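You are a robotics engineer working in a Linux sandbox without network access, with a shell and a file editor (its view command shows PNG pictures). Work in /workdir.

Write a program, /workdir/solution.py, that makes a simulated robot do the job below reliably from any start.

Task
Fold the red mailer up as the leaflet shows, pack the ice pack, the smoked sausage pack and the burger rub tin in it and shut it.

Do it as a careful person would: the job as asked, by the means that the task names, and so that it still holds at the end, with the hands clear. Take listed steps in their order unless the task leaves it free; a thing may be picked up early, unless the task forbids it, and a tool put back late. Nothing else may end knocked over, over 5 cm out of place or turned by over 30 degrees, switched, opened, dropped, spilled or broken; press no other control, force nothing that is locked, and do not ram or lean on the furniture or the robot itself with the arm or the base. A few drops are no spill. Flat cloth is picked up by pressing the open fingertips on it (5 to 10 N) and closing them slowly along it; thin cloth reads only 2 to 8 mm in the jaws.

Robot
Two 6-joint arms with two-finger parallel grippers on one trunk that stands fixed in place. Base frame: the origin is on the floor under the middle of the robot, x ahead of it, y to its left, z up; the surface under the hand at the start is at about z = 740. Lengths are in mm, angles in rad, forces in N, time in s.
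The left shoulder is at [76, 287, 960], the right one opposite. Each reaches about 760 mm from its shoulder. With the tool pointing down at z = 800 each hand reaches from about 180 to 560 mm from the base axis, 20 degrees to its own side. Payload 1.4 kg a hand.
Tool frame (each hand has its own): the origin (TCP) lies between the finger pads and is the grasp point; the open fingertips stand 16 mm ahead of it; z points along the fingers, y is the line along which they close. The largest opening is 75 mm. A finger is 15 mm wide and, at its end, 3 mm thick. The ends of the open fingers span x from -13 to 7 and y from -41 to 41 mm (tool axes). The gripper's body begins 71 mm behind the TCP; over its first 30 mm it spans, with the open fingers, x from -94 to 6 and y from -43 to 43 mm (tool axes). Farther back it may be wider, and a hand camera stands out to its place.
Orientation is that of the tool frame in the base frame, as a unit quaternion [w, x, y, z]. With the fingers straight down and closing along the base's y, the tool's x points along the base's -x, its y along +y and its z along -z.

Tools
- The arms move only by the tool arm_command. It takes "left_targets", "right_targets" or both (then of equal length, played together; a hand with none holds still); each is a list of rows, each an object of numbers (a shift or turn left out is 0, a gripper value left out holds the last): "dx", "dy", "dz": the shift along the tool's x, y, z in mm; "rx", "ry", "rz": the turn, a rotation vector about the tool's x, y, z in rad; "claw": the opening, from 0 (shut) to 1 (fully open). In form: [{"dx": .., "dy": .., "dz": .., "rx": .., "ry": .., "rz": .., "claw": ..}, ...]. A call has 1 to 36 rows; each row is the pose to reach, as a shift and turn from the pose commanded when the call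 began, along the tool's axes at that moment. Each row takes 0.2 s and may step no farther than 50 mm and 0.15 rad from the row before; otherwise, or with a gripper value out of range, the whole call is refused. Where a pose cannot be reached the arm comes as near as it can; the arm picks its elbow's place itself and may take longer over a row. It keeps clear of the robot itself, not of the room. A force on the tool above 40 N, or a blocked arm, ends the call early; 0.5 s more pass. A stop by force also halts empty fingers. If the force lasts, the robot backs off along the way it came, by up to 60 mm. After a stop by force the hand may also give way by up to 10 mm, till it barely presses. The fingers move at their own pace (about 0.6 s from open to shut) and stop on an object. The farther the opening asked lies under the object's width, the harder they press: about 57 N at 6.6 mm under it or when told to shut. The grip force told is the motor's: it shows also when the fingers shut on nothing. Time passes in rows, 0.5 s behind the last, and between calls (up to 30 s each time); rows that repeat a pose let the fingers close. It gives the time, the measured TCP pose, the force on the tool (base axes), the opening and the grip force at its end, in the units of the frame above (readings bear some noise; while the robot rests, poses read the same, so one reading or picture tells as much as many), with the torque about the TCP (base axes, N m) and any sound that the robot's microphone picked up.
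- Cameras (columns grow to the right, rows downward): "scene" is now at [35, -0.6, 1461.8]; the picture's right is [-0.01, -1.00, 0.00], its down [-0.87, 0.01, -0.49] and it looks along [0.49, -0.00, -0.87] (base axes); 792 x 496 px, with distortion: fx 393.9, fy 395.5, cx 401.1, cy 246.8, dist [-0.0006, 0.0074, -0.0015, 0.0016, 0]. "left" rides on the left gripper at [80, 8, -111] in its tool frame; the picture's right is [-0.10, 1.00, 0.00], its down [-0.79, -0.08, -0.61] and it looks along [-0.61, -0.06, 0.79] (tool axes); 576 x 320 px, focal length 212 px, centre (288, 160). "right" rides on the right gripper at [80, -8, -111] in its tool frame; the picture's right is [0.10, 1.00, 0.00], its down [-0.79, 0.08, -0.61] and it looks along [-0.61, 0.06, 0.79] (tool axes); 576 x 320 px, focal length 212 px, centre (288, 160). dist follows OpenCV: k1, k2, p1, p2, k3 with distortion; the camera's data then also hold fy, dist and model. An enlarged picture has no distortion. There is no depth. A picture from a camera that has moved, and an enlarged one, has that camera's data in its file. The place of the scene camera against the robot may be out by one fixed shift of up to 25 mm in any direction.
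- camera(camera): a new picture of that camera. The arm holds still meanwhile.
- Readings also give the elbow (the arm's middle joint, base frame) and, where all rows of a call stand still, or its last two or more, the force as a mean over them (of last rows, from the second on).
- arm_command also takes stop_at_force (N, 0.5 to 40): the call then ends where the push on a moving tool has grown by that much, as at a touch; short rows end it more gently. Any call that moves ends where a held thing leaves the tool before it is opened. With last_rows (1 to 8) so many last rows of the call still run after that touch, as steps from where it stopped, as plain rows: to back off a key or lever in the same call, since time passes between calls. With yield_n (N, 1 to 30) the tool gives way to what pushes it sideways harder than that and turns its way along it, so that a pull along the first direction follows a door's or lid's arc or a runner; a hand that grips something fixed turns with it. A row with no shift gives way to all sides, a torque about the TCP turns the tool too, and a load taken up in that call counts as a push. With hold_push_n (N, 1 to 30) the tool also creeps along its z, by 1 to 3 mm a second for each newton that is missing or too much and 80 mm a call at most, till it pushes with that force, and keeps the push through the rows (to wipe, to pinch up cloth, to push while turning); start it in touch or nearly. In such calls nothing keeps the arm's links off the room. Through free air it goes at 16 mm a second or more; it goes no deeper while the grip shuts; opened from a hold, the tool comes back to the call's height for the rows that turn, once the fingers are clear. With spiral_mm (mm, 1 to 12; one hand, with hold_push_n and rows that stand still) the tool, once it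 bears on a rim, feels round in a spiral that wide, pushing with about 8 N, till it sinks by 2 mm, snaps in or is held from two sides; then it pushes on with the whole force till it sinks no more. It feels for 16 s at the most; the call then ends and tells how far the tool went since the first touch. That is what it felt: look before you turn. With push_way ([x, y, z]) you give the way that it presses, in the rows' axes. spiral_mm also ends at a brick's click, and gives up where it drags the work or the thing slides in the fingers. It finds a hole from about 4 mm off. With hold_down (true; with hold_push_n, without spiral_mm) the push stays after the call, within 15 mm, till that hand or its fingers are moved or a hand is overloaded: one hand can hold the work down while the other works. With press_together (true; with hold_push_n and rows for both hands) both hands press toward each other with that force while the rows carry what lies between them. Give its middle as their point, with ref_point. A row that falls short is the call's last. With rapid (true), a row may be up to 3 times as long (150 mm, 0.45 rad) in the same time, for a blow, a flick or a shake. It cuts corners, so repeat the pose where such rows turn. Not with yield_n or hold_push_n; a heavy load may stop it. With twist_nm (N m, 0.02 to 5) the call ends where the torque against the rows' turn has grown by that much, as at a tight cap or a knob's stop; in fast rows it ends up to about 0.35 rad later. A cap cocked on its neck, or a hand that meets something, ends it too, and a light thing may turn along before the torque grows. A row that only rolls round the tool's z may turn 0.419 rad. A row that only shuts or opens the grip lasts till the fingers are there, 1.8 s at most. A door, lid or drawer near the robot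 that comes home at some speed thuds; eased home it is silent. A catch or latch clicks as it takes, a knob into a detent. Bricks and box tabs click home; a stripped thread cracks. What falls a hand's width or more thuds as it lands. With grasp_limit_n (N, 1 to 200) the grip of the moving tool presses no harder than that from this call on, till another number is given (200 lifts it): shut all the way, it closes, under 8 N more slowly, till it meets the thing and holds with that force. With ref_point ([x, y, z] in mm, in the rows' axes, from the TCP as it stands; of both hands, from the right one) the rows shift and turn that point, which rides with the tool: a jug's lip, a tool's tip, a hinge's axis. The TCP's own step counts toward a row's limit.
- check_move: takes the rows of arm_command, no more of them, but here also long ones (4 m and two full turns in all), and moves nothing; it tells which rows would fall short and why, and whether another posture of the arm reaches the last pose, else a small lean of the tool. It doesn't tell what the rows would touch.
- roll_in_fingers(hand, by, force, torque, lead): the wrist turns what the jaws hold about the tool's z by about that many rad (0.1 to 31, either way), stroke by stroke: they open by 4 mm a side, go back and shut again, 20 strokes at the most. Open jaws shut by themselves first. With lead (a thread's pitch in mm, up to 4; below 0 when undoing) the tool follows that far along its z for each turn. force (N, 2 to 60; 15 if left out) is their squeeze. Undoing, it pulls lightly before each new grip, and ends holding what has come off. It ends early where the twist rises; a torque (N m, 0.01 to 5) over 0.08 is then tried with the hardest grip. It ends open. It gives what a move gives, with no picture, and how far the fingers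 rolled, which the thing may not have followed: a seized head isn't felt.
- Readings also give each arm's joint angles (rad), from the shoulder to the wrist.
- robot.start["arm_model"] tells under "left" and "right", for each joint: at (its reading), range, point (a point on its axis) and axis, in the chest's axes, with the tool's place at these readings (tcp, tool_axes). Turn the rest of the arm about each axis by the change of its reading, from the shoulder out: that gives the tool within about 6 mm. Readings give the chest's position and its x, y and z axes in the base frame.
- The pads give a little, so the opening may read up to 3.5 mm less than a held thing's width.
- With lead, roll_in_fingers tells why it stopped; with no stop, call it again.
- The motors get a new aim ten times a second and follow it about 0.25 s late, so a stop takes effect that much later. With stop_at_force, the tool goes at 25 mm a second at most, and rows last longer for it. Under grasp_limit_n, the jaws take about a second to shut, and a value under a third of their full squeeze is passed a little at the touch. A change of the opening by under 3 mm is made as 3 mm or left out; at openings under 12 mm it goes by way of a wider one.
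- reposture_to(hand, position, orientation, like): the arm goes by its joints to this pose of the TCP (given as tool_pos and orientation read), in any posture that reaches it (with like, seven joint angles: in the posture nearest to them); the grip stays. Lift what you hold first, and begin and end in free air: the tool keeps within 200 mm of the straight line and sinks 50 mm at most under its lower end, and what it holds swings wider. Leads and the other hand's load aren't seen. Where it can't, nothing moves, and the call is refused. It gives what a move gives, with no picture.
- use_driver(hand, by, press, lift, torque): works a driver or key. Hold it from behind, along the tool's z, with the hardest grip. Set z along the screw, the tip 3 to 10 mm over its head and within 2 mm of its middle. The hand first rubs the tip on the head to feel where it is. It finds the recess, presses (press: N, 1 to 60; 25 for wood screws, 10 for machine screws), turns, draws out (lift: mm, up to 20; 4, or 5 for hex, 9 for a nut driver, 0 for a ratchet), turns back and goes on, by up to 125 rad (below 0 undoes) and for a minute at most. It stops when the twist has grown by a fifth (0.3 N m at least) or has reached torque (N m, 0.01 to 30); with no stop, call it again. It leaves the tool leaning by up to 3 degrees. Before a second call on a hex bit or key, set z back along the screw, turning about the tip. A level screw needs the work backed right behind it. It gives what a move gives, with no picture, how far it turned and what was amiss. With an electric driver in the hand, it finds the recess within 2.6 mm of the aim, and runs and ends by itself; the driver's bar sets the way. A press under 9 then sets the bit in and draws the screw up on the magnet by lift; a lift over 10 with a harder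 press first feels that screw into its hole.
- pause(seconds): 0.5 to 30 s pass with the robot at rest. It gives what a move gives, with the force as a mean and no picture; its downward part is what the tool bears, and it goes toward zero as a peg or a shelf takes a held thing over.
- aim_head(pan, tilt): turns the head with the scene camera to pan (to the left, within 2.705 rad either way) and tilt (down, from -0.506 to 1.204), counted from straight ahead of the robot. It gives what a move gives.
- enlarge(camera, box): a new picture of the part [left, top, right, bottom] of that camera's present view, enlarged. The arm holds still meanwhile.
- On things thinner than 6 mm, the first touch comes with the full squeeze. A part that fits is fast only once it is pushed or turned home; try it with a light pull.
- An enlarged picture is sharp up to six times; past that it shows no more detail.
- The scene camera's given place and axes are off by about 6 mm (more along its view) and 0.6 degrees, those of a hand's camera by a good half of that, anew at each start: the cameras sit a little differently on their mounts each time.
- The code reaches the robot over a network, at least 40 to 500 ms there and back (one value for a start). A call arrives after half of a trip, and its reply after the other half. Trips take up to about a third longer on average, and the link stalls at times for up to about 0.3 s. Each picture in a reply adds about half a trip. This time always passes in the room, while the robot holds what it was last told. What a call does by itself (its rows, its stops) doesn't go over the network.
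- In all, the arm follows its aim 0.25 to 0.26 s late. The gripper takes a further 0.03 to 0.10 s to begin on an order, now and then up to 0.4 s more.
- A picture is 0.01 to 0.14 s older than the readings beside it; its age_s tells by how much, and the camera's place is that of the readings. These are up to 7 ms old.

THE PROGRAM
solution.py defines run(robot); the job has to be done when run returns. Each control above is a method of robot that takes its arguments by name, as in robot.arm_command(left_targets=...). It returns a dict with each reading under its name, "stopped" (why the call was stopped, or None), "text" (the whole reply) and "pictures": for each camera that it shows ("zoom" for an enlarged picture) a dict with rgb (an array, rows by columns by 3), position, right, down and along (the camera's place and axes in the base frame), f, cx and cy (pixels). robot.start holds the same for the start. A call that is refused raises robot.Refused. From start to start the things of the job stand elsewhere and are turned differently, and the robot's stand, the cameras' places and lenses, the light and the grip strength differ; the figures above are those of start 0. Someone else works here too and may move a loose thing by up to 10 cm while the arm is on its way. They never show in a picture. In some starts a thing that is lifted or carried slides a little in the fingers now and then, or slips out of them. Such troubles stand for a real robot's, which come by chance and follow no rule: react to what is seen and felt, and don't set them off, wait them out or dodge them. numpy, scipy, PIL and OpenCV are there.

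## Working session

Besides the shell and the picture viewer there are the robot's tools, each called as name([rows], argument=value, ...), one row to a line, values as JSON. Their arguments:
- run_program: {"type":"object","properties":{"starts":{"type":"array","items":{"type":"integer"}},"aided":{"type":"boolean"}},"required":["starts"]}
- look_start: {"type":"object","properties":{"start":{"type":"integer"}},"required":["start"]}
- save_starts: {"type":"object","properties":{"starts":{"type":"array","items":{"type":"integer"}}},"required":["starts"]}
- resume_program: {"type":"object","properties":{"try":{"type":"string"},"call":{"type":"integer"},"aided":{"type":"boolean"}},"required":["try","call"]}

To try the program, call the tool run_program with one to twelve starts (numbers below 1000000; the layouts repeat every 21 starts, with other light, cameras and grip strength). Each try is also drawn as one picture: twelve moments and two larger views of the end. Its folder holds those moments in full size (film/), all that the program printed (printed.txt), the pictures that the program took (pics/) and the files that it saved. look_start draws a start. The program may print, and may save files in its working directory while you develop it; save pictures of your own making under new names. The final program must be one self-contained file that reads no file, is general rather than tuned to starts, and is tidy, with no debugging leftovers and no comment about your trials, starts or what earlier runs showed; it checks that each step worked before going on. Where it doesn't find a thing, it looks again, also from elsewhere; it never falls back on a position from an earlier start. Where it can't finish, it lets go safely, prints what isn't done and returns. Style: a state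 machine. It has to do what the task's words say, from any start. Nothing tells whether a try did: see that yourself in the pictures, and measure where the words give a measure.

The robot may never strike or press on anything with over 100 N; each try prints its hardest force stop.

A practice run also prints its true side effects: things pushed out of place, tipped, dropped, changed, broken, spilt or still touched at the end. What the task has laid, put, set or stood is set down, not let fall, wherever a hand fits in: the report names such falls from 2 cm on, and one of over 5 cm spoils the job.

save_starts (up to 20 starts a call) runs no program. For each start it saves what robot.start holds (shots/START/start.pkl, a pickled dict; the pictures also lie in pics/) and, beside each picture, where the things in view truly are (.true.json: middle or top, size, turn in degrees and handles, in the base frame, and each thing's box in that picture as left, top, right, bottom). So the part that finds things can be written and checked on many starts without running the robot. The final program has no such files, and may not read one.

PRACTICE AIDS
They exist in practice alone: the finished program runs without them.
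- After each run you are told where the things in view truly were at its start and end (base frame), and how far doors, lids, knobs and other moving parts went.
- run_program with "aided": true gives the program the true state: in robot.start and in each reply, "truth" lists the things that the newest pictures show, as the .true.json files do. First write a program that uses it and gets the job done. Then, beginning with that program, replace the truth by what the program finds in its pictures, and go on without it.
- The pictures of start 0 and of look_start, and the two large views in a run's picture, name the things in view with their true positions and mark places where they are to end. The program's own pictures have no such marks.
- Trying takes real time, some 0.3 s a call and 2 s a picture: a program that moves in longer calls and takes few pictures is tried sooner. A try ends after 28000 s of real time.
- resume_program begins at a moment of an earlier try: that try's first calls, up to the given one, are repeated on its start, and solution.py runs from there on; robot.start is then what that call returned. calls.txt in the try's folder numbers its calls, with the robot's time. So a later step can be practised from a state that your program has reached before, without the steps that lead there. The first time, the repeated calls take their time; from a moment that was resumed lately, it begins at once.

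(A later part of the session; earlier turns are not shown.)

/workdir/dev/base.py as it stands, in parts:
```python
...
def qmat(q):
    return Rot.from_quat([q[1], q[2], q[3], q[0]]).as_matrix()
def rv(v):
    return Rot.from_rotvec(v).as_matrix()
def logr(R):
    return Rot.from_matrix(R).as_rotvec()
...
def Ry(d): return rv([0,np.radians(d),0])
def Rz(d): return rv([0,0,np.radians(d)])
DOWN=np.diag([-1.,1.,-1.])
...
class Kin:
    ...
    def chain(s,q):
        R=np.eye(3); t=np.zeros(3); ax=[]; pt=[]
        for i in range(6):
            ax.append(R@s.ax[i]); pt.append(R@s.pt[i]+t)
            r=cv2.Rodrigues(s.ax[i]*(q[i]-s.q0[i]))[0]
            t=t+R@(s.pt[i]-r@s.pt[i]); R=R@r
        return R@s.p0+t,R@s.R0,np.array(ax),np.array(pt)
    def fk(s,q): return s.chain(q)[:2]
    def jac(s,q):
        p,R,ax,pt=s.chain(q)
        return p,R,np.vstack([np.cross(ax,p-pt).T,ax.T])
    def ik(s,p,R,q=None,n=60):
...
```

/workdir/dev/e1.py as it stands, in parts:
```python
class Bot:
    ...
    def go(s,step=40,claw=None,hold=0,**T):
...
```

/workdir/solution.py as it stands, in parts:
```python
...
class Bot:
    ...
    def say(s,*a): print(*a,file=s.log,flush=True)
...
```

View /tmp/a.png

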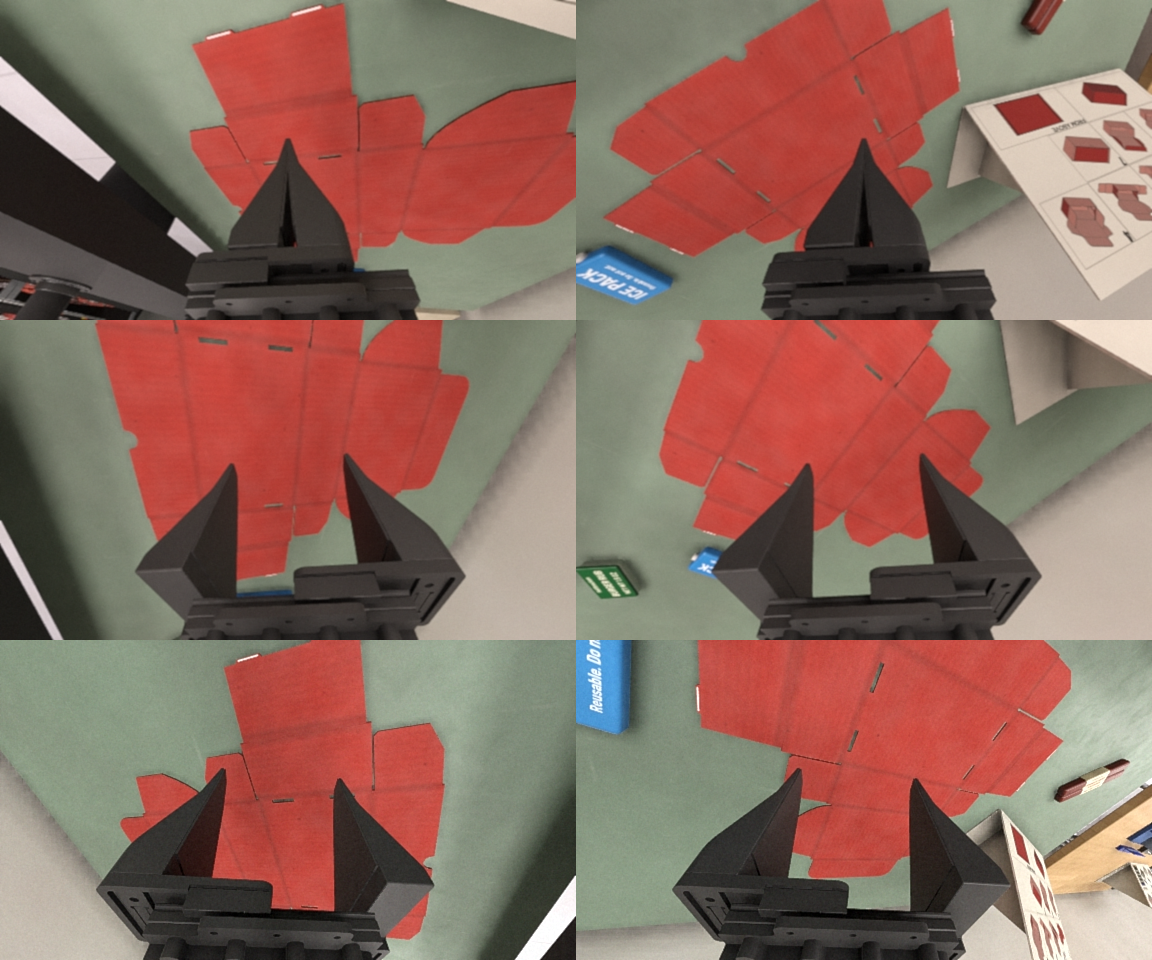

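```bash
cd /workdir; cat > dev/flat.py <<'E'
import numpy as np, cv2
from scipy.ndimage import map_coordinates, gaussian_filter
from base import *
HALF=[(325.7,0),(325.7,70),(324.0,78.4),(319.3,85.6),(312.1,90.4),(303.7,92.1),(264.5,92.1),(264.5,97.5),(256.6,97.5),(236.8,155.8),(192,155.8),(174,145.5),(159.5,134.3),(146,120),(139.5,107.5),(137.8,97.5),(134.9,97.5),(134.9,105),(132.7,105),(130,142),(116.7,167.2),(74.5,167.2),(70,163),(70,107),(67.9,107),(67.9,176.9),(63.5,176.9),(60.4,248.8),
 (-60.4,248.8),(-63.5,176.9),(-67.9,176.9),(-67.9,107),(-70,107),(-70,163),(-74.5,167.2),(-116.7,167.2),(-130,142),(-132.7,105),(-134.1,105),(-134.1,11),(-127,8),(-123.5,0)]
def outline(step=5):
    P=np.array(HALF+[(u,-v) for u,v in HALF[-2:0:-1]],float); S=[];N=[];I=[]
    for i,(a,b) in enumerate(zip(P,np.roll(P,-1,0))):
        L=np.linalg.norm(b-a)
        if L<7: continue
        d=(b-a)/L; n=np.array([d[1],-d[0]])
        for t in np.linspace(2.5,L-2.5,max(1,int(L/step))):
            p=a+d*t
            if 64<abs(p[0])<72 and 100<abs(p[1])<168: continue
            if abs(p[1])>248 and 20<abs(p[0])<51: continue
            if 130<p[0]<141 and abs(p[1])<115: continue
            S.append(p);N.append(n);I.append(i)
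    return np.array(S),np.array(N),np.array(I)
def camR(c): return Rot.from_matrix(np.array([c['right'],c['down'],c['along']]).T).as_matrix()
def proj(c,R,t,P):
    X=(P-t)@R; return np.stack([c['cx']+c['f']*X[:,0]/X[:,2],c['cy']+c.get('fy',c['f'])*X[:,1]/X[:,2]],1),X[:,2]
def fitcam(c,R,t,radii=(30,18,10,5,3,3)):
    """camera pose (R,t) in blank frame"""
    S,N,I=outline(); P=np.c_[S,np.full(len(S),1.5)]; N3=np.c_[N,0*S[:,0]]
    im=gaussian_filter(c['rgb'].astype('f4'),(.6,.6,0)); red=(im[...,0]-im[...,1]); lum=im.max(2); H,W=red.shape
    for rad in radii:
        p,z=proj(c,R,t,P); p2,_=proj(c,R,t,P+np.c_[-N[:,1],N[:,0],0*N[:,0]]*.5); p3,_=proj(c,R,t,P+N3*.5)
        d=p2-p; d/=np.linalg.norm(d,axis=1)[:,None]; n=np.c_[d[:,1],-d[:,0]]; n*=np.sign(((p3-p)*n).sum(1))[:,None]
        s=np.arange(-rad-3,rad+3.01,.5); Q=p[:,None]+n[:,None]*s[None,:,None]
        f=lambda a: map_coordinates(a,[Q[...,1]-.5,Q[...,0]-.5],order=1,cval=np.nan)
        r=f(red); l=f(lum); g=np.nan_to_num(r[:,:-2]-r[:,2:]); g[:,:5]=0; g[:,-5:]=0
        k=g.argmax(1); ii=np.arange(len(k)); k=np.clip(k,5,len(s)-8)
        ok=(z>20)&(g[ii,k]>12)&(l[ii,k+7]>75)&(r[ii,k-4]>40)&(r[ii,k+7]<25)
        a,b,cc=g[ii,k-1],g[ii,k],g[ii,k+1]; off=s[k+1]+.25*(a-cc)/np.minimum(a-2*b+cc,-1e-6)
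        tg=p+n*off[:,None]
        for it in range(4):
            def res(x):
                return ((proj(c,R@rv(x[3:]),t+x[:3],P[ok])[0]-tg[ok])*n[ok]).sum(1)
            e=res(np.zeros(6)); Jm=np.stack([(res(np.eye(6)[j]*h)-e)/h for j,h in enumerate([.1]*3+[1e-3]*3)],1)
            w=1/(1+(e/max(.5,rad/4))**2); A=Jm.T@(Jm*w[:,None]); x=-np.linalg.solve(A+np.diag([1e-2]*3+[1e2]*3),Jm.T@(w*e))
            R=R@rv(x[3:]); t=t+x[:3]
    return R,t,ok.sum(),np.median(np.abs(e)),(I[ok],e,P[ok],z[ok])
E
cat > /tmp/c.py <<'E'
import sys; sys.path.insert(0,'dev')
from flat import *
np.set_printoptions(precision=1,suppress=True,linewidth=200)
D=pickle.load(open('runs/004_start7/D.pkl','rb'))
T={t['name']:t for t in D['start']['truth']}
c0=np.array(T['red mailer']['centre'])+[0,0,.4]; d=np.array(T['red mailer left inner wall']['handles'][0])-T['red mailer right inner wall']['handles'][0]
B=Rz(np.degrees(np.arctan2(d[1],d[0]))-90)
c=D['scene']; R,t,n,e,_=fitcam(c,B.T@camR(c),B.T@(c['position']-c0)); print('scene',n,e,B@t+c0-c['position'],np.degrees(logr(B@R@camR(c).T)))
out=[]
for v in D['views']:
    c=v['pic']; h=v['h']; R,t,n,e,x=fitcam(c,B.T@camR(c),B.T@(c['position']-c0))
    R=B@R; t=B@t+c0; p=np.array(v['r'][h+'_tool_pos']); Rt=qmat(v['r'][h+'_orientation'])
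    dR=R@camR(c).T; tcp=t+dR@(p-c['position'])
    K=Kin(D['start']['arm_model'][h],np.array(D['start']['chest position'])); q=np.array(v['r'][h+'_joint angles'])[J]
    pp,RR,Jm=K.jac(q); dq=np.linalg.solve(Jm,np.r_[tcp-p,logr(dR)])
    print(h[0],n,'%.2f'%e,p,'dtcp',tcp-p,'drot',np.degrees(logr(dR)),'dq',np.degrees(dq),'fk',pp-p)
    out.append((h,q,p,Rt,tcp,dR@Rt))
pickle.dump(out,open('/tmp/cal7.pkl','wb'))
E
python3 /tmp/c.py
```

```text
scene 318 0.1045645520508863 [-12.1   9.   -7.5] [0.1 0.4 0.2]
l 215 0.14 [395.9 241.6 831.5] dtcp [ 0.4  4.  -4.7] drot [ 1.4  2.9 -0.8] dq [-0.3  3.  -3.1  3.4  0.8 -1.1] fk [-0.1  0.4 -0.1]
l 209 0.14 [356.8 204.3 848.6] dtcp [-0.1  4.2 -8. ] drot [ 1.7  3.1 -0.8] dq [-0.3  3.5 -2.7  2.8  0.5 -1.3] fk [0.4 0.2 0.4]
l 228 0.16 [327.7  88.9 910.7] dtcp [ 5.1 10.4 -2.6] drot [ 2.7  2.4 -0.7] dq [-1.3  2.7 -2.6  2.9  0.7 -2. ] fk [0. 0. 0.]
l 115 0.10 [497.2 191.4 883.1] dtcp [ 0.1  4.9 -7.5] drot [ 2.   3.7 -0.9] dq [-0.4  3.6 -4.4  4.4  0.2 -1.5] fk [-0.5  0.1  0.1]
l 174 0.11 [399.2  57.6 893.6] dtcp [ 5.9 12.3 -5.2] drot [ 3.3  2.4 -0.7] dq [-1.4  2.7 -2.7  3.4  0.5 -2.3] fk [-0.6 -0.3  0.2]
l 130 0.16 [293.7 147.4 869.4] dtcp [ 2.5  6.6 -1.4] drot [ 1.9  2.7 -1.1] dq [-0.8  3.  -2.8  3.   0.8 -1.7] fk [-0.2  0.3  0.1]
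l 194 0.10 [415.3  87.7 921. ] dtcp [ 3.2 10.  -4.9] drot [ 2.6  2.7 -0.7] dq [-1.   3.5 -4.1  4.1  0.5 -1.8] fk [-0.6 -0.   0.1]
l 227 0.09 [316.5 211.4 898.3] dtcp [ 1.3  5.8 -9.7] drot [ 2.4  2.8 -0.9] dq [-0.7  3.6 -1.4  1.4  0.5 -1.9] fk [-0.1  0.1  0.3]
l 161 0.09 [333.2 173.1 914.7] dtcp [ 1.6  6.8 -6.6] drot [ 2.3  2.6 -0.8] dq [-0.7  3.2 -2.2  2.7  0.9 -1.6] fk [-0.2  0.1  0.1]
l 167 0.12 [465.7  45.4 916.6] dtcp [-1.4  8.9 -8.2] drot [ 2.5  2.9 -0.7] dq [-0.5  4.3 -6.1  5.6  0.6 -1.4] fk [-0.4  0.2  0.2]
l 154 0.10 [439.   71.1 860.6] dtcp [ 0.6  8.9 -8.4] drot [ 2.4  3.  -0.8] dq [-0.8  3.2 -3.7  4.1  0.3 -1.7] fk [0.3 0.1 0.5]
l 179 0.19 [309.3 169.7 859.8] dtcp [ 3.7  9.  -2.4] drot [ 2.3  2.4 -0.8] dq [-1.2  2.8 -2.3  2.8  0.9 -1.9] fk [-0.4 -0.1  0.1]
l 0 nan [506.9  78.9 854.5] dtcp [  -4.  -111.8 -147.8] drot [50.6  1.   8.6] dq [  25.2  118.3 -195.1  110.    46.7   31.3] fk [-0.3  0.2  0.2]
l 210 0.13 [416.7 213.2 908. ] dtcp [13.1 -1.7  8.5] drot [ 0.9 -0.  -1. ] dq [ 0.3  2.9 -6.4  3.7  0.8 -0.7] fk [-0.4  0.1  0. ]
l 220 0.16 [308.   74.6 848.7] dtcp [ 3.7 11.2 -6.6] drot [ 3.1  2.4 -0.9] dq [-1.4  2.9 -2.4  3.1  0.3 -2.4] fk [-0.  -0.   0.2]
r 122 0.08 [440.3 -42.  822.4] dtcp [ 3.5 -7.6 -3.2] drot [-4.7  2.4  2.3] dq [-0.2  3.8 -5.8  6.1  1.4 -3.1] fk [-0.5  0.1 -0.2]
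r 173 0.19 [ 397.6 -102.   847.6] dtcp [ 2.4 -7.2 -3.2] drot [-4.1  2.5  2.9] dq [-0.2  2.9 -3.3  4.2  1.2 -3.4] fk [-0.1  0.2  0.2]
r 108 0.11 [329.  -15.6 842.7] dtcp [ 4.2 -9.1 -0.6] drot [-3.1  1.2  2.9] dq [-0.3  3.1 -4.7  5.6  1.9 -3.2] fk [-0.4  0.  -0.5]
r 175 0.11 [422.5 -78.8 876.6] dtcp [ 0.3 -0.9 -3.5] drot [-2.9  2.1  2.8] dq [ 0.7  4.  -6.1  5.9  1.5 -2.4] fk [-0.3  0.4  0.1]
r 183 0.15 [ 327.8 -143.3  908.7] dtcp [ 4.9 -4.8 -0.1] drot [-2.6  2.5  2.9] dq [-0.1  3.6 -4.3  4.   1.3 -2.9] fk [-0.4  0.1 -0.3]
r 170 0.11 [450.2 -25.3 840.7] dtcp [-0.6 -5.2 -8.3] drot [-4.1  1.7  2.6] dq [ 0.2  3.  -4.3  5.7  1.4 -3.2] fk [ 0.2 -0.1  0.1]
r 155 0.21 [365.6 -94.3 814. ] dtcp [ 2.8 -5.1 -2.7] drot [-3.5  2.4  3.1] dq [ 0.   3.5 -4.8  5.2  1.2 -3.2] fk [ 0.3 -0.2  0.4]
r 212 0.12 [ 304.1 -142.1  879.7] dtcp [ 3.6 -7.4 -0.6] drot [-3.1  2.   2.9] dq [-0.3  2.8 -2.8  3.7  1.5 -3.2] fk [-0.3 -0.1  0. ]
r 153 0.09 [294.2  29.3 898.2] dtcp [ 5.1 -8.7 -7. ] drot [-4.2  0.4  2.5] dq [-0.4  3.2 -4.   5.3  1.6 -3.6] fk [-0.4  0.3  0.4]
r 198 0.13 [319.  -41.9 829.1] dtcp [  6.8 -11.5  -5.2] drot [-4.9  1.3  2.5] dq [-1.   2.8 -2.8  3.9  1.2 -4. ] fk [-0.3 -0.  -0.2]
r 105 0.09 [295.7  33.6 836.2] dtcp [ 5.  -7.9 -4.2] drot [-3.7  0.6  3.1] dq [-0.2  3.5 -5.2  5.9  1.9 -3.6] fk [-0.1  0.3  0.4]
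r 128 0.16 [ 493.4 -102.   899.2] dtcp [ 1.4 -5.6 -0.7] drot [-3.9  3.1  2.7] dq [-0.1  3.7 -5.6  5.3  1.3 -3.1] fk [ 0.4 -0.7  0.4]
r 194 0.14 [315.   -5.4 824.5] dtcp [  8.1 -11.9  -5.3] drot [-4.9  1.   2.6] dq [-1.   3.  -3.4  4.2  1.3 -4. ] fk [-0.6  0.2 -0.1]
r 151 0.11 [377.4 -78.3 828.8] dtcp [ 5.2 -7.  -5.1] drot [-5.   2.1  2.6] dq [-0.4  3.4 -3.9  4.   1.2 -3.8] fk [-0.2  0.4  0.1]
r 188 0.11 [333.1 -23.5 866.4] dtcp [  6.6 -11.8  -6.7] drot [-5.3  1.1  2.4] dq [-1.   2.7 -2.4  3.8  1.1 -4. ] fk [-0.6  0.3  0.1]
numpy/_core/fromnumeric.py:3860: RuntimeWarning: Mean of empty slice.
  return _methods._mean(a, axis=axis, dtype=dtype,
numpy/_core/_methods.py:144: RuntimeWarning: invalid value encountered in scalar divide
  ret = ret.dtype.type(ret / rcount)
```

```bash
cd /workdir; cat > /tmp/c2.py <<'E'
import sys; sys.path.insert(0,'dev')
from flat import *
from scipy.optimize import least_squares
np.set_printoptions(precision=2,suppress=True,linewidth=200)
D=pickle.load(open('runs/004_start7/D.pkl','rb')); out=pickle.load(open('/tmp/cal7.pkl','rb'))
def grav(K,q):
    p,R,ax,pt=K.chain(q)
    ms=[(1.0,(pt[1]+pt[2])/2,2),(1.0,(pt[2]+pt[3])/2,3),(.4,pt[4],4),(.4,pt[5],5),(.6,p+R@[-35,0,-85],6)]
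    return np.array([sum(ax[j]@np.cross((c-pt[j])/1000,[0,0,-9.8*m]) for m,c,k in ms if j<k) for j in range(6)])
for h in('left','right'):
    K=Kin(D['start']['arm_model'][h],np.array(D['start']['chest position']))
    O=[(o,v) for o,v in zip(out,D['views']) if o[0]==h]
    qs=np.array([o[1] for o,v in O]); prev=np.r_[[K.q0],qs[:-1]]
    O=[(o,v,np.tanh((o[1]-pq)/.02)) for (o,v),pq in zip(O,prev) if np.linalg.norm(o[4]-o[2])<15.6]
    G=[grav(K,o[1]) for o,v,s in O]
    for name,use in [('off',[1,0,0,0,0]),('off+cam',[1,1,0,0,0]),('off+cam+grav',[1,1,1,0,0]),('off+cam+back',[1,1,0,1,0]),('off+cam+grav+back',[1,1,1,1,0]),('off+cam+gain',[1,1,0,0,1]),('all',[1,1,1,1,1])]:
        def res(x,full=False):
            x=x.reshape(5,6)*np.array(use)[:,None]; E=[]
            for (o,v,s),g in zip(O,G):
                q=o[1]; p0,R0=K.fk(q); p,R=K.fk(q+np.radians(x[0]+x[2]*g+x[3]*s+x[4]*(q-qs.mean(0))))
                p=o[2]+p-p0; R=R@R0.T@o[3]
                p=p+R@x[1,:3]; R=R@rv(np.radians(x[1,3:]))
                E.append(np.r_[p-o[4],np.degrees(logr(R@o[5].T))*3])
            if full: return np.array(E)
            return np.r_[np.ravel(E),x[0]/10,x[1,:3]/3,x[1,3:]/.5,x[2]/1,x[3]/.5,x[4]/2]
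        r=least_squares(res,np.zeros(30)); E=res(r.x,True)
        print(h,name,'rms',np.sqrt((E**2).mean(0))/[1,1,1,3,3,3])
        if name in('all','off+cam+grav+back'): print(r.x.reshape(5,6))
E
python3 /tmp/c2.py
```

```text
left off rms [1.6  2.64 2.86 0.2  0.34 0.16]
left off+cam rms [1.61 2.52 2.3  0.26 0.29 0.19]
left off+cam+grav rms [1.16 2.65 0.91 0.24 0.33 0.17]
left off+cam+back rms [1.37 1.88 2.22 0.3  0.29 0.21]
left off+cam+grav+back rms [0.99 1.98 0.95 0.29 0.31 0.2 ]
[[-0.74  4.24 -5.75  3.57  0.55 -1.72]
 [-0.38 -0.34  3.17 -0.14  0.11  0.01]
 [ 0.   -0.19  0.6  -0.08 -0.62 -0.06]
 [-0.27  0.03  0.12  0.07 -0.29 -0.04]
 [13.65 11.88  4.22  6.72 44.41  7.74]]
left off+cam+gain rms [0.84 1.12 1.26 0.22 0.4  0.31]
left all rms [0.71 1.18 1.03 0.24 0.34 0.28]
[[-0.75  3.41 -4.91  3.12  0.55 -1.73]
 [ 0.11  0.    0.63 -0.2   0.11  0.  ]
 [-0.   -0.06  0.45 -0.01  0.07 -0.11]
 [-0.03  0.01  0.07  0.1  -0.18  0.18]
 [-2.02 -0.85  0.25  0.24 -0.27 -0.42]]
right off rms [1.98 3.74 2.43 0.33 0.27 0.2 ]
right off+cam rms [1.67 3.68 1.99 0.36 0.31 0.24]
right off+cam+grav rms [1.34 3.5  1.12 0.36 0.24 0.21]
right off+cam+back rms [1.54 2.98 1.61 0.32 0.31 0.23]
right off+cam+grav+back rms [1.31 2.7  1.03 0.39 0.26 0.23]
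[[-0.37  4.47 -3.02  4.48  1.71 -3.37]
 [-3.54  1.82  3.31 -0.2  -0.16 -0.05]
 [ 0.   -0.24 -0.06  1.19 -0.67 -0.07]
 [-0.24 -0.03 -0.1   0.01 -0.35  0.04]
 [22.82 46.06  2.92  3.37  5.37 -0.2 ]]
right off+cam+gain rms [1.17 1.6  1.08 0.35 0.31 0.45]
right all rms [0.91 1.4  0.97 0.32 0.28 0.4 ]
[[-0.43  4.19 -4.34  4.78  1.86 -3.39]
 [-2.7   2.57  2.94 -0.36 -0.06 -0.06]
 [ 0.   -0.19  0.17  0.14  0.11 -0.2 ]
 [-0.14 -0.08 -0.21 -0.09 -0.12 -0.  ]
 [-2.21  0.81  1.15 -0.14 -0.16  0.23]]
```

```bash
cd /workdir
python3 - <<'E'
s=open('dev/e1.py').read()
open('dev/bot0.py','w').write(s[:s.index('def run')])
E
cat > dev/e2.py <<'E'
def run(robot):
    b=Bot(robot)
    park={'left':([250,420,1000],DOWN),'right':([250,-420,1000],DOWN)}
    b.go(**park)
    D=dict(start={k:v for k,v in robot.start.items() if k!='pictures'},views=[])
    D['scene']=robot.enlarge(camera='scene',box=[180,110,600,400])['pictures']['zoom']
    h='left'
    for claw in (1.,0.):
      for yaw,tilt in((-90,0),(-60,-20),(-30,-20),(0,-20),(30,-10),(-120,0)):
        R=Ry(-tilt)@Rz(yaw)@DOWN; p=np.array([400,30,860.])
        r=b.go(left=(p,R),hold=1,claw=claw)
        pic=robot.camera(camera=h)['pictures'][h]
        c=robot.start['pictures']['scene']; X=p+R@[-20,0,-70]-c['position']; u=c['cx']+c['f']*(X@c['right'])/(X@c['along']); v=c['cy']+c['f']*(X@c['down'])/(X@c['along'])
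        sc=robot.enlarge(camera='scene',box=[int(u-130),int(v-82),int(u+130),int(v+82)])['pictures']['zoom']
        D['views'].append(dict(h=h,cmd=(p,R),r={k:v for k,v in r.items() if k!='pictures'},pic=pic,sc=sc))
    pickle.dump(D,open('D.pkl','wb'))
E
cat dev/base.py dev/bot0.py dev/e2.py > solution.py
```

```text
(no output)
```

run_program(starts=[7])

```text
start 7: the program ran to its end; ended at 40 s after 38 calls; force stops 0; side effects: none; picture: runs/005_start7/film.png
truly, at the start (base frame, mm): red mailer middle [395.0, 51.0, 741.0], turned -86.0 degrees; ice pack middle [435.0, -265.0, 749.0], turned 174.0 degrees; red mailer inside top [399.0, 51.0, 743.0], turned -86.0 degrees; smoked sausage pack middle [345.0, 481.0, 749.0], turned 136.0 degrees; burger rub tin middle [295.0, -374.0, 749.0], turned 124.0 degrees; red mailer left outer wall middle [385.0, 193.0, 741.0], turned to 0.0 degrees (shut 90.0, open 0.0); red mailer right front ear middle [305.0, -90.0, 741.0], turned to -0.0 degrees (shut 90.0, open 0.0); red mailer left wall top middle [382.0, 231.0, 741.0], turned to 0.0 degrees (shut 90.0, open 0.0); red mailer left front ear middle [286.0, 179.0, 741.0], turned to -0.0 degrees (shut 90.0, open 0.0); red mailer left inner wall middle [379.0, 267.0, 741.0], turned to 0.0 degrees (shut 90.0, open 0.0); red mailer right wall top middle [407.0, -128.0, 741.0], turned to 0.0 degrees (shut 90.0, open 0.0); red mailer right inner wall middle [410.0, -165.0, 741.0], turned to 0.0 degrees (shut 90.0, open 0.0); red mailer right outer wall middle [405.0, -91.0, 741.0], turned to 0.0 degrees (shut 90.0, open 0.0); red mailer left back ear middle [484.0, 193.0, 741.0], turned to 0.0 degrees (shut 90.0, open 0.0); red mailer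 front wall middle [295.0, 44.0, 741.0], turned to 0.0 degrees (shut 90.0, open 0.0); red mailer back wall middle [495.0, 58.0, 741.0], turned to -0.0 degrees (shut 90.0, open 0.0)
truly, at the end (base frame, mm): red mailer middle [395.0, 51.0, 741.0], turned -86.0 degrees; ice pack middle [435.0, -265.0, 749.0], turned 174.0 degrees; red mailer inside top [399.0, 51.0, 743.0], turned -86.0 degrees; smoked sausage pack middle [345.0, 481.0, 749.0], turned 136.0 degrees; burger rub tin middle [295.0, -374.0, 749.0], turned 124.0 degrees; red mailer back wall middle [495.0, 58.0, 741.0], turned to -0.0 degrees (shut 90.0, open 0.0); red mailer front wall middle [295.0, 44.0, 741.0], turned to 0.0 degrees (shut 90.0, open 0.0); red mailer right outer wall middle [405.0, -91.0, 741.0], turned to 0.0 degrees (shut 90.0, open 0.0); red mailer left outer wall middle [385.0, 193.0, 741.0], turned to 0.0 degrees (shut 90.0, open 0.0); red mailer right back ear middle [503.0, -77.0, 741.0], turned to 0.0 degrees (shut 90.0, open 0.0); red mailer right front ear middle [305.0, -90.0, 741.0], turned to -0.0 degrees (shut 90.0, open 0.0); red mailer right wall top middle [407.0, -128.0, 741.0], turned to 0.0 degrees (shut 90.0, open 0.0); red mailer left back ear middle [484.0, 193.0, 741.0], turned to 0.0 degrees (shut 90.0, open 0.0); red mailer left front ear middle [286.0, 179.0, 741.0], turned to -0.0 degrees (shut 90.0, open 0.0); red mailer left wall top middle [382.0, 231.0, 741.0], turned to 0.0 degrees (shut 90.0, open 0.0); red mailer lid middle [594.0, 65.0, 741.0], turned to -0.0 degrees (shut 90.0, open 0.0)
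truly, parts that move: red mailer left outer wall turns from 90 (shut) to 0 (open) degrees: 0 at the start, 0 to 0 on the way, 0 at the end; red mailer right front ear turns from 90 (shut) to 0 (open) degrees: -0 at the start, -0 to -0 on the way, -0 at the end; red mailer left wall top turns from 90 (shut) to 0 (open) degrees: 0 at the start, 0 to 0 on the way, 0 at the end; red mailer left front ear turns from 90 (shut) to 0 (open) degrees: -0 at the start, -0 to -0 on the way, -0 at the end; red mailer left inner wall turns from 90 (shut) to 0 (open) degrees: 0 at the start, 0 to 0 on the way, 0 at the end; red mailer right wall top turns from 90 (shut) to 0 (open) degrees: 0 at the start, 0 to 0 on the way, 0 at the end; red mailer right inner wall turns from 90 (shut) to 0 (open) degrees: 0 at the start, 0 to 0 on the way, 0 at the end; red mailer right outer wall turns from 90 (shut) to 0 (open) degrees: 0 at the start, 0 to 0 on the way, 0 at the end
```

```bash
cd /workdir; cat > /tmp/g.py <<'E'
import sys; sys.path.insert(0,'dev')
from flat import *
D=pickle.load(open('runs/005_start7/D.pkl','rb'))
c0=np.array([395,51,741.4]); B=Rz(4.2)
c=D['scene']; Rs,ts,n,e,_=fitcam(c,B.T@camR(c),B.T@(c['position']-c0))
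G=[]
for v in D['views']:
    c=v['pic']; h='left'; R,t,n,e,x=fitcam(c,B.T@camR(c),B.T@(c['position']-c0))
    p=np.array(v['r'][h+'_tool_pos']); Rt=qmat(v['r'][h+'_orientation'])
    dR=R@camR(c).T; tcp=t+dR@(p-c['position']); Rt=dR@Rt
    G.append((v['sc'],Rt.T@Rs,Rt.T@(ts-tcp))); print(n,round(e,2),np.round(G[-1][2]))
pickle.dump(G,open('/tmp/G.pkl','wb'))
def view(k,ax,s=3.2):
    c,R,t=G[k]
    A,Z=np.meshgrid(np.arange(-120,120,1/s),np.arange(-200,30,1/s))
    P=np.stack([A,0*A,Z] if ax==0 else [0*A,A,Z],-1).reshape(-1,3)
    p,_=proj(c,R,t,P); im=cv2.remap(c['rgb'],*(p.astype('f4').reshape(*A.shape,2)-.5).transpose(2,0,1),cv2.INTER_LINEAR)
    im=(255*(im/255.)**.55).astype('u1')
    for a in range(-120,120,20):
        for z in range(-200,30,20): cv2.circle(im,(int((a+120)*s),int((z+200)*s)),1,(255,255,0),-1)
        cv2.putText(im,str(a),(int((a+120)*s)-8,12),0,.35,(0,0,255))
    for z in range(-180,30,20): cv2.putText(im,str(z),(2,int((z+200)*s)+4),0,.35,(0,0,255))
    return im
cv2.imwrite('/tmp/a.png',np.hstack([view(6,0),view(3,1)])[...,::-1])
E
python3 /tmp/g.py
```

```text
133 0.1 [   8. -407. -582.]
102 0.1 [ 132. -467. -539.]
113 0.12 [ 240. -413. -545.]
153 0.13 [ 412. -240. -548.]
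118 0.11 [ 428.  -15. -569.]
122 0.15 [-318. -111. -634.]
127 0.13 [-223. -253. -629.]
119 0.11 [  23. -503. -500.]
130 0.12 [ 238. -415. -546.]
175 0.13 [ 410. -240. -552.]
172 0.13 [ 429.  -18. -567.]
129 0.15 [-319. -113. -634.]
```

View /tmp/a.png

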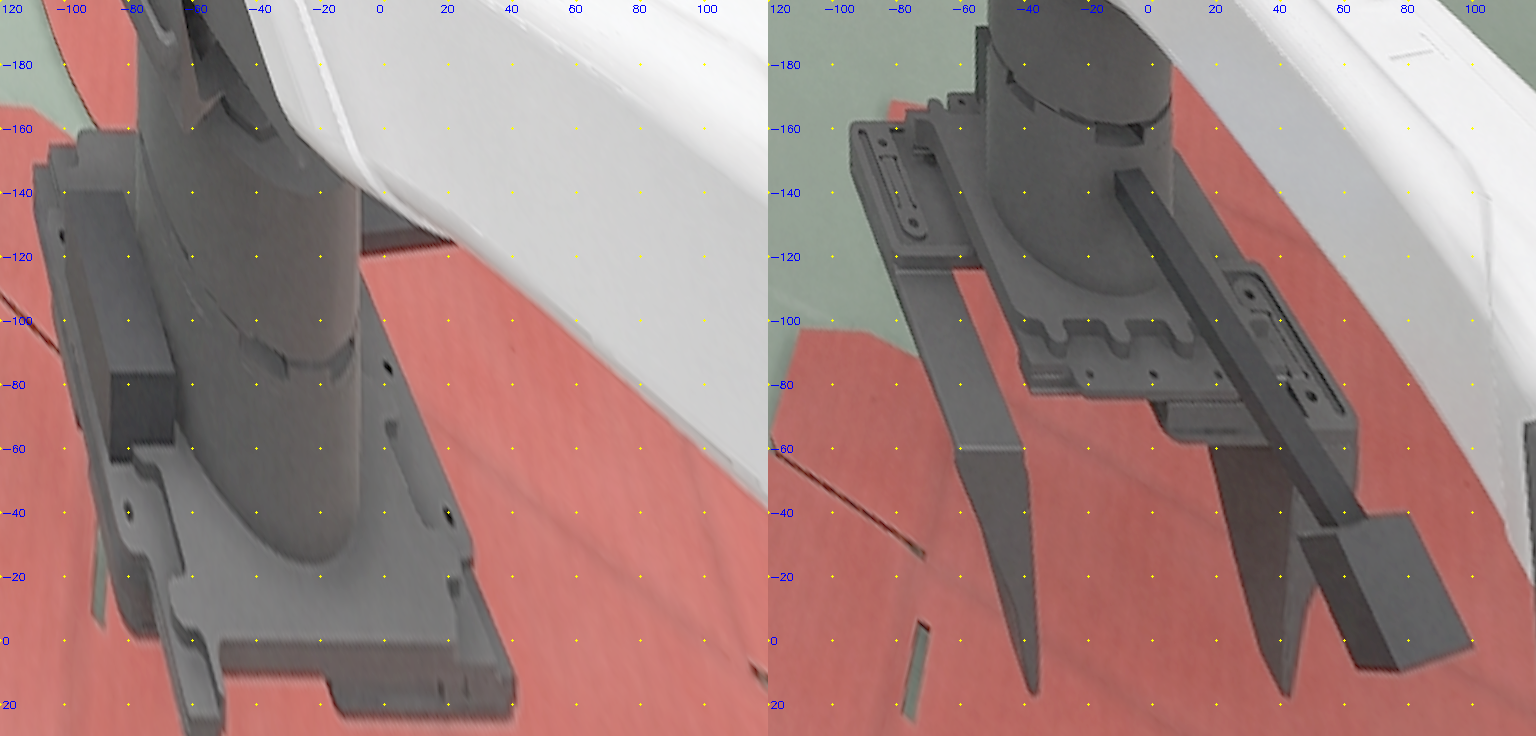

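```bash
cd /workdir; cat > dev/e2.py <<'E'
def run(robot):
    b=Bot(robot)
    park={'left':([250,420,1000],DOWN),'right':([250,-420,1000],DOWN)}
    b.go(**park)
    D=dict(start={k:v for k,v in robot.start.items() if k!='pictures'},views=[])
    h='left'; c=robot.start['pictures']['scene']; p=np.array([430,-30,930.])
    K=Kin(robot.start['arm_model'][h],np.array(robot.start['chest position']))
    los=p-c['position']; los/=np.linalg.norm(los); z=np.array([.35,-1,0]); z-=los*(z@los); z/=np.linalg.norm(z)
    for name,R in (('x',np.array([los,np.cross(z,los),z]).T),('y',np.array([np.cross(los,z),los,z]).T),('-y',np.array([np.cross(-los,z),-los,z]).T),('-x',np.array([-los,np.cross(z,-los),z]).T)):
      q=Rot.from_matrix(R).as_quat()
      try: robot.reposture_to(hand=h,position=p.tolist(),orientation=[q[3],*q[:3]])
      except robot.Refused as e: b.say(name,e); continue
      for claw in (1.,0.):
        r=robot.arm_command(left_targets=[dict(claw=claw)]*4); b.say(name,r['text'])
        X=p+R@[-10,0,-70]-c['position']; u=c['cx']+c['f']*(X@c['right'])/(X@c['along']); v=c['cy']+c['f']*(X@c['down'])/(X@c['along'])
        sc=robot.enlarge(camera='scene',box=[int(u-120),int(v-82),int(u+120),int(v+82)])['pictures']['zoom']
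        D['views'].append(dict(n=name,h=h,cmd=(p,R),r={k:v for k,v in r.items() if k!='pictures'},sc=sc))
    pickle.dump(D,open('D.pkl','wb'))
E
cat dev/base.py dev/bot0.py dev/e2.py > solution.py
```

```text
(no output)
```

run_program(starts=[7], aided=true)

```text
start 7: the program ran to its end; ended at 3 s after 5 calls; force stops 0; side effects: none; picture: runs/006_start7/film.png
truly, at the start (base frame, mm): red mailer middle [395.0, 51.0, 741.0], turned -86.0 degrees; ice pack middle [435.0, -265.0, 749.0], turned 174.0 degrees; red mailer inside top [399.0, 51.0, 743.0], turned -86.0 degrees; smoked sausage pack middle [345.0, 481.0, 749.0], turned 136.0 degrees; burger rub tin middle [295.0, -374.0, 749.0], turned 124.0 degrees; red mailer left outer wall middle [385.0, 193.0, 741.0], turned to 0.0 degrees (shut 90.0, open 0.0); red mailer right front ear middle [305.0, -90.0, 741.0], turned to -0.0 degrees (shut 90.0, open 0.0); red mailer left wall top middle [382.0, 231.0, 741.0], turned to 0.0 degrees (shut 90.0, open 0.0); red mailer left front ear middle [286.0, 179.0, 741.0], turned to -0.0 degrees (shut 90.0, open 0.0); red mailer left inner wall middle [379.0, 267.0, 741.0], turned to 0.0 degrees (shut 90.0, open 0.0); red mailer right wall top middle [407.0, -128.0, 741.0], turned to 0.0 degrees (shut 90.0, open 0.0); red mailer right inner wall middle [410.0, -165.0, 741.0], turned to 0.0 degrees (shut 90.0, open 0.0); red mailer right outer wall middle [405.0, -91.0, 741.0], turned to 0.0 degrees (shut 90.0, open 0.0); red mailer left back ear middle [484.0, 193.0, 741.0], turned to 0.0 degrees (shut 90.0, open 0.0); red mailer front wall middle [295.0, 44.0, 741.0], turned to 0.0 degrees (shut 90.0, open 0.0); red mailer back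 wall middle [495.0, 58.0, 741.0], turned to -0.0 degrees (shut 90.0, open 0.0)
truly, at the end (base frame, mm): red mailer middle [395.0, 51.0, 741.0], turned -86.0 degrees; ice pack middle [435.0, -265.0, 749.0], turned 174.0 degrees; red mailer inside top [399.0, 51.0, 743.0], turned -86.0 degrees; smoked sausage pack middle [345.0, 481.0, 749.0], turned 136.0 degrees; burger rub tin middle [295.0, -374.0, 749.0], turned 124.0 degrees; red mailer left inner wall middle [379.0, 267.0, 741.0], turned to 0.0 degrees (shut 90.0, open 0.0); red mailer left wall top middle [382.0, 231.0, 741.0], turned to 0.0 degrees (shut 90.0, open 0.0); red mailer left front ear middle [286.0, 179.0, 741.0], turned to -0.0 degrees (shut 90.0, open 0.0); red mailer left outer wall middle [385.0, 193.0, 741.0], turned to 0.0 degrees (shut 90.0, open 0.0); red mailer right inner wall middle [410.0, -165.0, 741.0], turned to 0.0 degrees (shut 90.0, open 0.0); leaflet middle [620.0, 483.0, 873.0], turned -107.0 degrees; red mailer left back ear middle [484.0, 193.0, 741.0], turned to 0.0 degrees (shut 90.0, open 0.0); red mailer right wall top middle [407.0, -128.0, 741.0], turned to 0.0 degrees (shut 90.0, open 0.0); red mailer right front ear middle [305.0, -90.0, 741.0], turned to -0.0 degrees (shut 90.0, open 0.0); red mailer right outer wall middle [405.0, -91.0, 741.0], turned to 0.0 degrees (shut 90.0, open 0.0)
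truly, parts that move: red mailer left outer wall turns from 90 (shut) to 0 (open) degrees: 0 at the start, 0 to 0 on the way, 0 at the end; red mailer right front ear turns from 90 (shut) to 0 (open) degrees: -0 at the start, -0 to -0 on the way, -0 at the end; red mailer left wall top turns from 90 (shut) to 0 (open) degrees: 0 at the start, 0 to 0 on the way, 0 at the end; red mailer left front ear turns from 90 (shut) to 0 (open) degrees: -0 at the start, -0 to -0 on the way, -0 at the end; red mailer left inner wall turns from 90 (shut) to 0 (open) degrees: 0 at the start, 0 to 0 on the way, 0 at the end; red mailer right wall top turns from 90 (shut) to 0 (open) degrees: 0 at the start, 0 to 0 on the way, 0 at the end; red mailer right inner wall turns from 90 (shut) to 0 (open) degrees: 0 at the start, 0 to 0 on the way, 0 at the end; red mailer right outer wall turns from 90 (shut) to 0 (open) degrees: 0 at the start, 0 to 0 on the way, 0 at the end
```

```bash
cd /workdir; cat > /tmp/g.py <<'E'
import sys; sys.path.insert(0,'dev')
from flat import *
D=pickle.load(open('runs/006_start7/D.pkl','rb'))
print([v['n'] for v in D['views']])
def view(k,s=3.0):
    v=D['views'][k]; c=v['sc']; ax=0 if 'y' in v['n'] else 1
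    p=np.array(v['r']['left_tool_pos']); Rt=qmat(v['r']['left_orientation'])
    R=Rt.T@camR(c); t=Rt.T@(c['position']+np.array([-12,9,-7.5])-p)
    A,Z=np.meshgrid(np.arange(-120,120,1/s),np.arange(-170,40,1/s))
    P=np.stack([A,0*A,Z] if ax==0 else [0*A,A,Z],-1).reshape(-1,3)
    p,_=proj(c,R,t,P); im=cv2.remap(c['rgb'],*(p.astype('f4').reshape(*A.shape,2)-.5).transpose(2,0,1),cv2.INTER_LINEAR)
    im=(255*(im/255.)**.55).astype('u1')
    for a in range(-120,120,20):
        for z in range(-160,40,20): cv2.circle(im,(int((a+120)*s),int((z+170)*s)),1,(255,255,0),-1)
        cv2.putText(im,str(a),(int((a+120)*s)-8,12),0,.35,(0,0,255))
    for z in range(-160,40,20): cv2.putText(im,str(z),(2,int((z+170)*s)+4),0,.35,(0,0,255))
    return im
ims=[view(k) for k in range(4)]
cv2.imwrite('/tmp/a.png',np.vstack([np.hstack(ims[:2]),np.hstack(ims[2:])])[...,::-1])
E
python3 /tmp/g.py
```

```text
[]Traceback (most recent call last):
  File "/tmp/g.py", line 18, in <module>
    ims=[view(k) for k in range(4)]
         ~~~~^^^
  File "/tmp/g.py", line 6, in view
    v=D['views'][k]; c=v['sc']; ax=0 if 'y' in v['n'] else 1
      ~~~~~~~~~~^^^
IndexError: list index out of range
```

View /tmp/a.png

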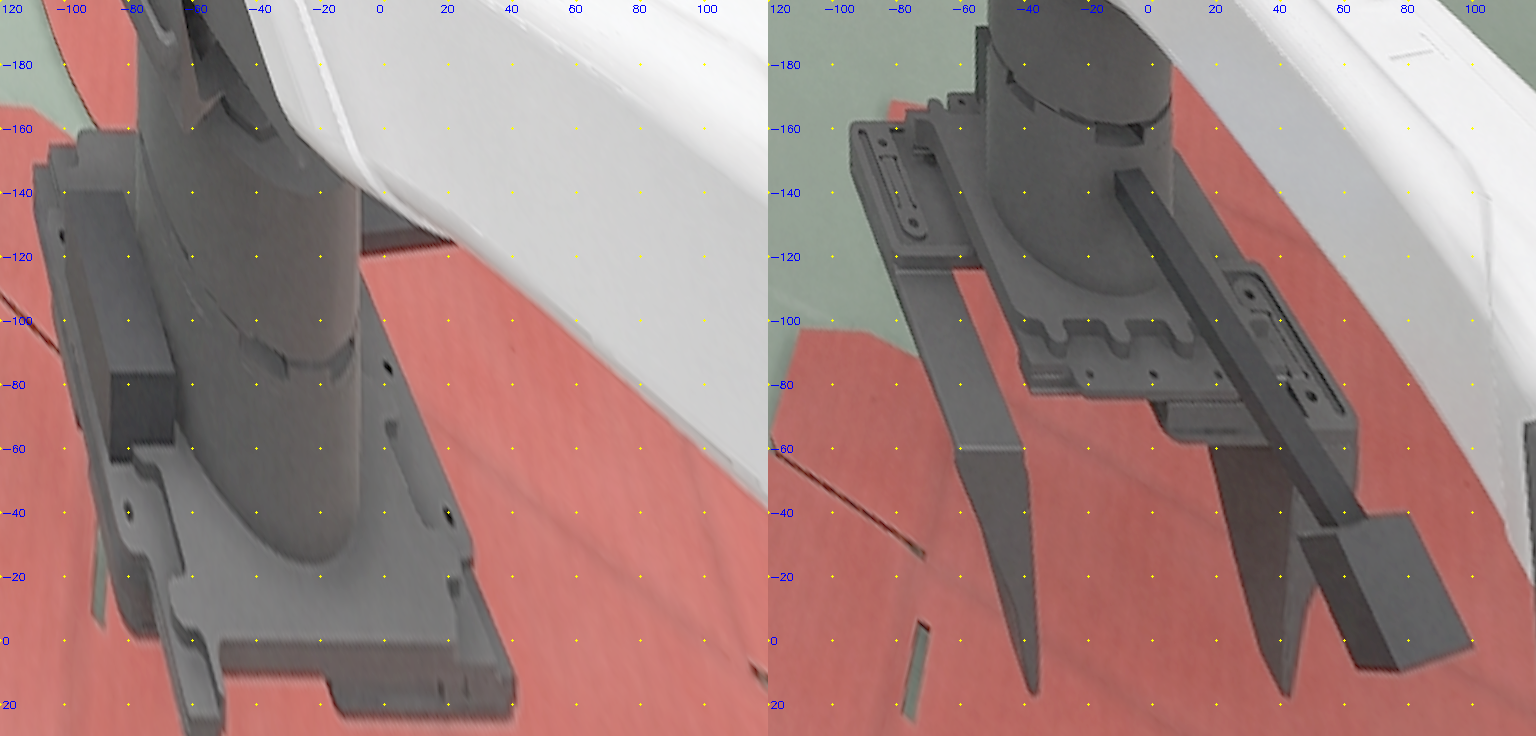

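```bash
cd /workdir; tail -4 runs/006_start7/log.txt | cut -c1-300; cat > /tmp/k.py <<'E'
import sys; sys.path.insert(0,'dev')
from flat import *
np.set_printoptions(precision=2,suppress=True,linewidth=200)
s=pickle.load(open('shots/7/start.pkl','rb')); K=Kin(s['arm_model']['left'],np.array(s['chest position'])); c=s['pictures']['scene']
print(K.lim.T)
for p in ([430,-30,930.],[430,0,1000.],[480,-60,960.]):
  p=np.array(p); los=p-c['position']; los/=np.linalg.norm(los)
  for zx in (.35,.7,1.2):
    z=np.array([zx,-1,0]); z-=los*(z@los); z/=np.linalg.norm(z)
    for name,R in (('x',np.array([los,np.cross(z,los),z]).T),('y',np.array([np.cross(los,z),los,z]).T),('-y',np.array([np.cross(-los,z),-los,z]).T),('-x',np.array([-los,np.cross(z,-los),z]).T)):
        b=min((K.ik(p,R,q) for q in ([.5,.5,1.2,0,1.5,0],[.5,.5,1.2,0,.5,1],[.5,.5,1.2,0,2.5,-1])),key=lambda a:a[1])
        if b[1]<1: print(p,zx,name,b[0])
E
python3 /tmp/k.py
```

```text
x it found no way there; nothing moved
y it found no way there; nothing moved
-y it found no way there; nothing moved
-x it found no way there; nothing moved
[[-2.58 -1.54  0.03 -1.54  0.03 -2.06]
 [ 3.02  2.06  3.05  1.54  3.11  2.06]]
```

```bash
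cd /workdir; cat > /tmp/k.py <<'E'
import sys; sys.path.insert(0,'dev')
from flat import *
np.set_printoptions(precision=2,suppress=True,linewidth=200)
s=pickle.load(open('shots/7/start.pkl','rb')); K=Kin(s['arm_model']['left'],np.array(s['chest position'])); c=s['pictures']['scene']
for q in ([0,0,np.pi/2,np.pi/2,np.pi/2,0],[0,0,np.pi/2,0,np.pi/2,0],[0,.6,1.9,-.9,np.pi/2,0],[0,0,0.035,0,np.pi/2,0]):
    p,R,ax,pt=K.chain(np.array(q)); print(q,p,R.T.tolist().__repr__()[:0],'x',R[:,0],'z',R[:,2]); print(pt.round(0).tolist())
p=np.array([430,-30,930.]); los=p-c['position']; los/=np.linalg.norm(los); z=np.array([.7,-1,0]); z-=los*(z@los); z/=np.linalg.norm(z)
R=np.array([los,np.cross(z,los),z]).T; print(R,K.ik(p,R,[.7,.6,1.9,-.9,1.57,0]))
E
python3 /tmp/k.py
```

```text
[0, 0, 1.5707963267948966, 1.5707963267948966, 1.5707963267948966, 0] [ 280.86  300.12 1043.81]  x [-1. -0. -0.] z [ 0.  0. -1.]
[[60.0, 300.0, 919.0], [80.0, 300.0, 960.0], [80.0, 300.0, 1224.0], [325.0, 300.0, 1284.0], [364.0, 300.0, 1210.0], [325.0, 300.0, 1175.0]]
[0, 0, 1.5707963267948966, 0, 1.5707963267948966, 0] [ 565.24  300.14 1240.17]  x [ 0. -0. -1.] z [1. 0. 0.]
[[60.0, 300.0, 919.0], [80.0, 300.0, 960.0], [80.0, 300.0, 1224.0], [325.0, 300.0, 1284.0], [399.0, 300.0, 1324.0], [434.0, 300.0, 1284.0]]
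[0, 0.6, 1.9, -0.9, 1.5707963267948966, 0] [662.66 300.14 966.67]  x [-0.03 -0.   -1.  ] z [ 1.    0.   -0.03]
[[60.0, 300.0, 919.0], [80.0, 300.0, 960.0], [229.0, 300.0, 1178.0], [424.0, 300.0, 1018.0], [499.0, 300.0, 1055.0], [533.0, 300.0, 1015.0]]
[0, 0, 0.035, 0, 1.5707963267948966, 0] [  80.88  300.11 1709.77]  x [ 1.    0.   -0.03] z [0.03 0.   1.  ]
[[60.0, 300.0, 919.0], [80.0, 300.0, 960.0], [80.0, 300.0, 1224.0], [28.0, 300.0, 1471.0], [-8.0, 300.0, 1546.0], [32.0, 300.0, 1580.0]]
[[ 0.6   0.71  0.36]
 [-0.07  0.5  -0.86]
 [-0.8   0.49  0.35]] (array([ 0.57,  0.83,  2.53, -1.54,  1.01, -0.32]), np.float64(204.39509605637872))
```

```bash
cd /workdir; cat > /tmp/k.py <<'E'
import sys; sys.path.insert(0,'dev')
from flat import *
np.set_printoptions(precision=2,suppress=True,linewidth=200)
s=pickle.load(open('shots/7/start.pkl','rb')); K=Kin(s['arm_model']['left'],np.array(s['chest position'])); c=s['pictures']['scene']
for z in (755,830,920):
  print('z',z,end=': ')
  for r in range(150,750,50):
    ok=[a for a in range(-60,91,5) if K.ik(np.array([60+r,300,z]),Ry(-a)@DOWN,[0,.8,1.3,.5,1.57,0])[1]<1]
    print(r,(min(ok),max(ok)) if ok else None,end=' ')
  print()
for p in ([400,-150,1050.],[350,-200,1000.],[450,-150,960.]):
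  p=np.array(p); los=p-c['position']; los/=np.linalg.norm(los)
  for zx in (0,.35,.7):
    z=np.array([zx,-1,0]); z-=los*(z@los); z/=np.linalg.norm(z)
    for name,R in (('x',np.array([los,np.cross(z,los),z]).T),('y',np.array([np.cross(los,z),los,z]).T),('-y',np.array([np.cross(-los,z),-los,z]).T),('-x',np.array([-los,np.cross(z,-los),z]).T)):
        b=min((K.ik(p,R,q) for q in ([.5,.5,1.2,0,1.5,0],[.5,.5,1.2,0,.5,1],[.5,.5,1.2,0,2.5,-1])),key=lambda a:a[1])
        if b[1]<1: print(p,zx,name,b[0])
E
python3 /tmp/k.py
```

```text
z 755: 150 (-60, 20) 200 (-60, 30) 250 (-50, 45) 300 (-40, 55) 350 (-30, 60) 400 (-20, 65) 450 (-10, 70) 500 (5, 75) 550 (15, 85) 600 (30, 90) 650 (40, 90) 700 (55, 90) 
z 830: 150 (-60, 35) 200 (-55, 40) 250 (-40, 50) 300 (-35, 60) 350 (-25, 70) 400 (-15, 75) 450 (-5, 80) 500 (5, 85) 550 (20, 90) 600 (30, 90) 650 (40, 90) 700 (55, 90) 
z 920: 150 (-40, 55) 200 (-35, 65) 250 (-25, 70) 300 (-20, 75) 350 (-10, 85) 400 (-5, 85) 450 (5, 90) 500 (15, 90) 550 (25, 90) 600 (35, 90) 650 (45, 90) 700 (60, 90) Traceback (most recent call last):
  File "/tmp/k.py", line 14, in <module>
    z=np.array([zx,-1,0]); z-=los*(z@los); z/=np.linalg.norm(z)
                           ^^^^^^^^^^^^^^
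numpy._core._exceptions._UFuncOutputCastingError: Cannot cast ufunc 'subtract' output from dtype('float64') to dtype('int64') with casting rule 'same_kind'
```

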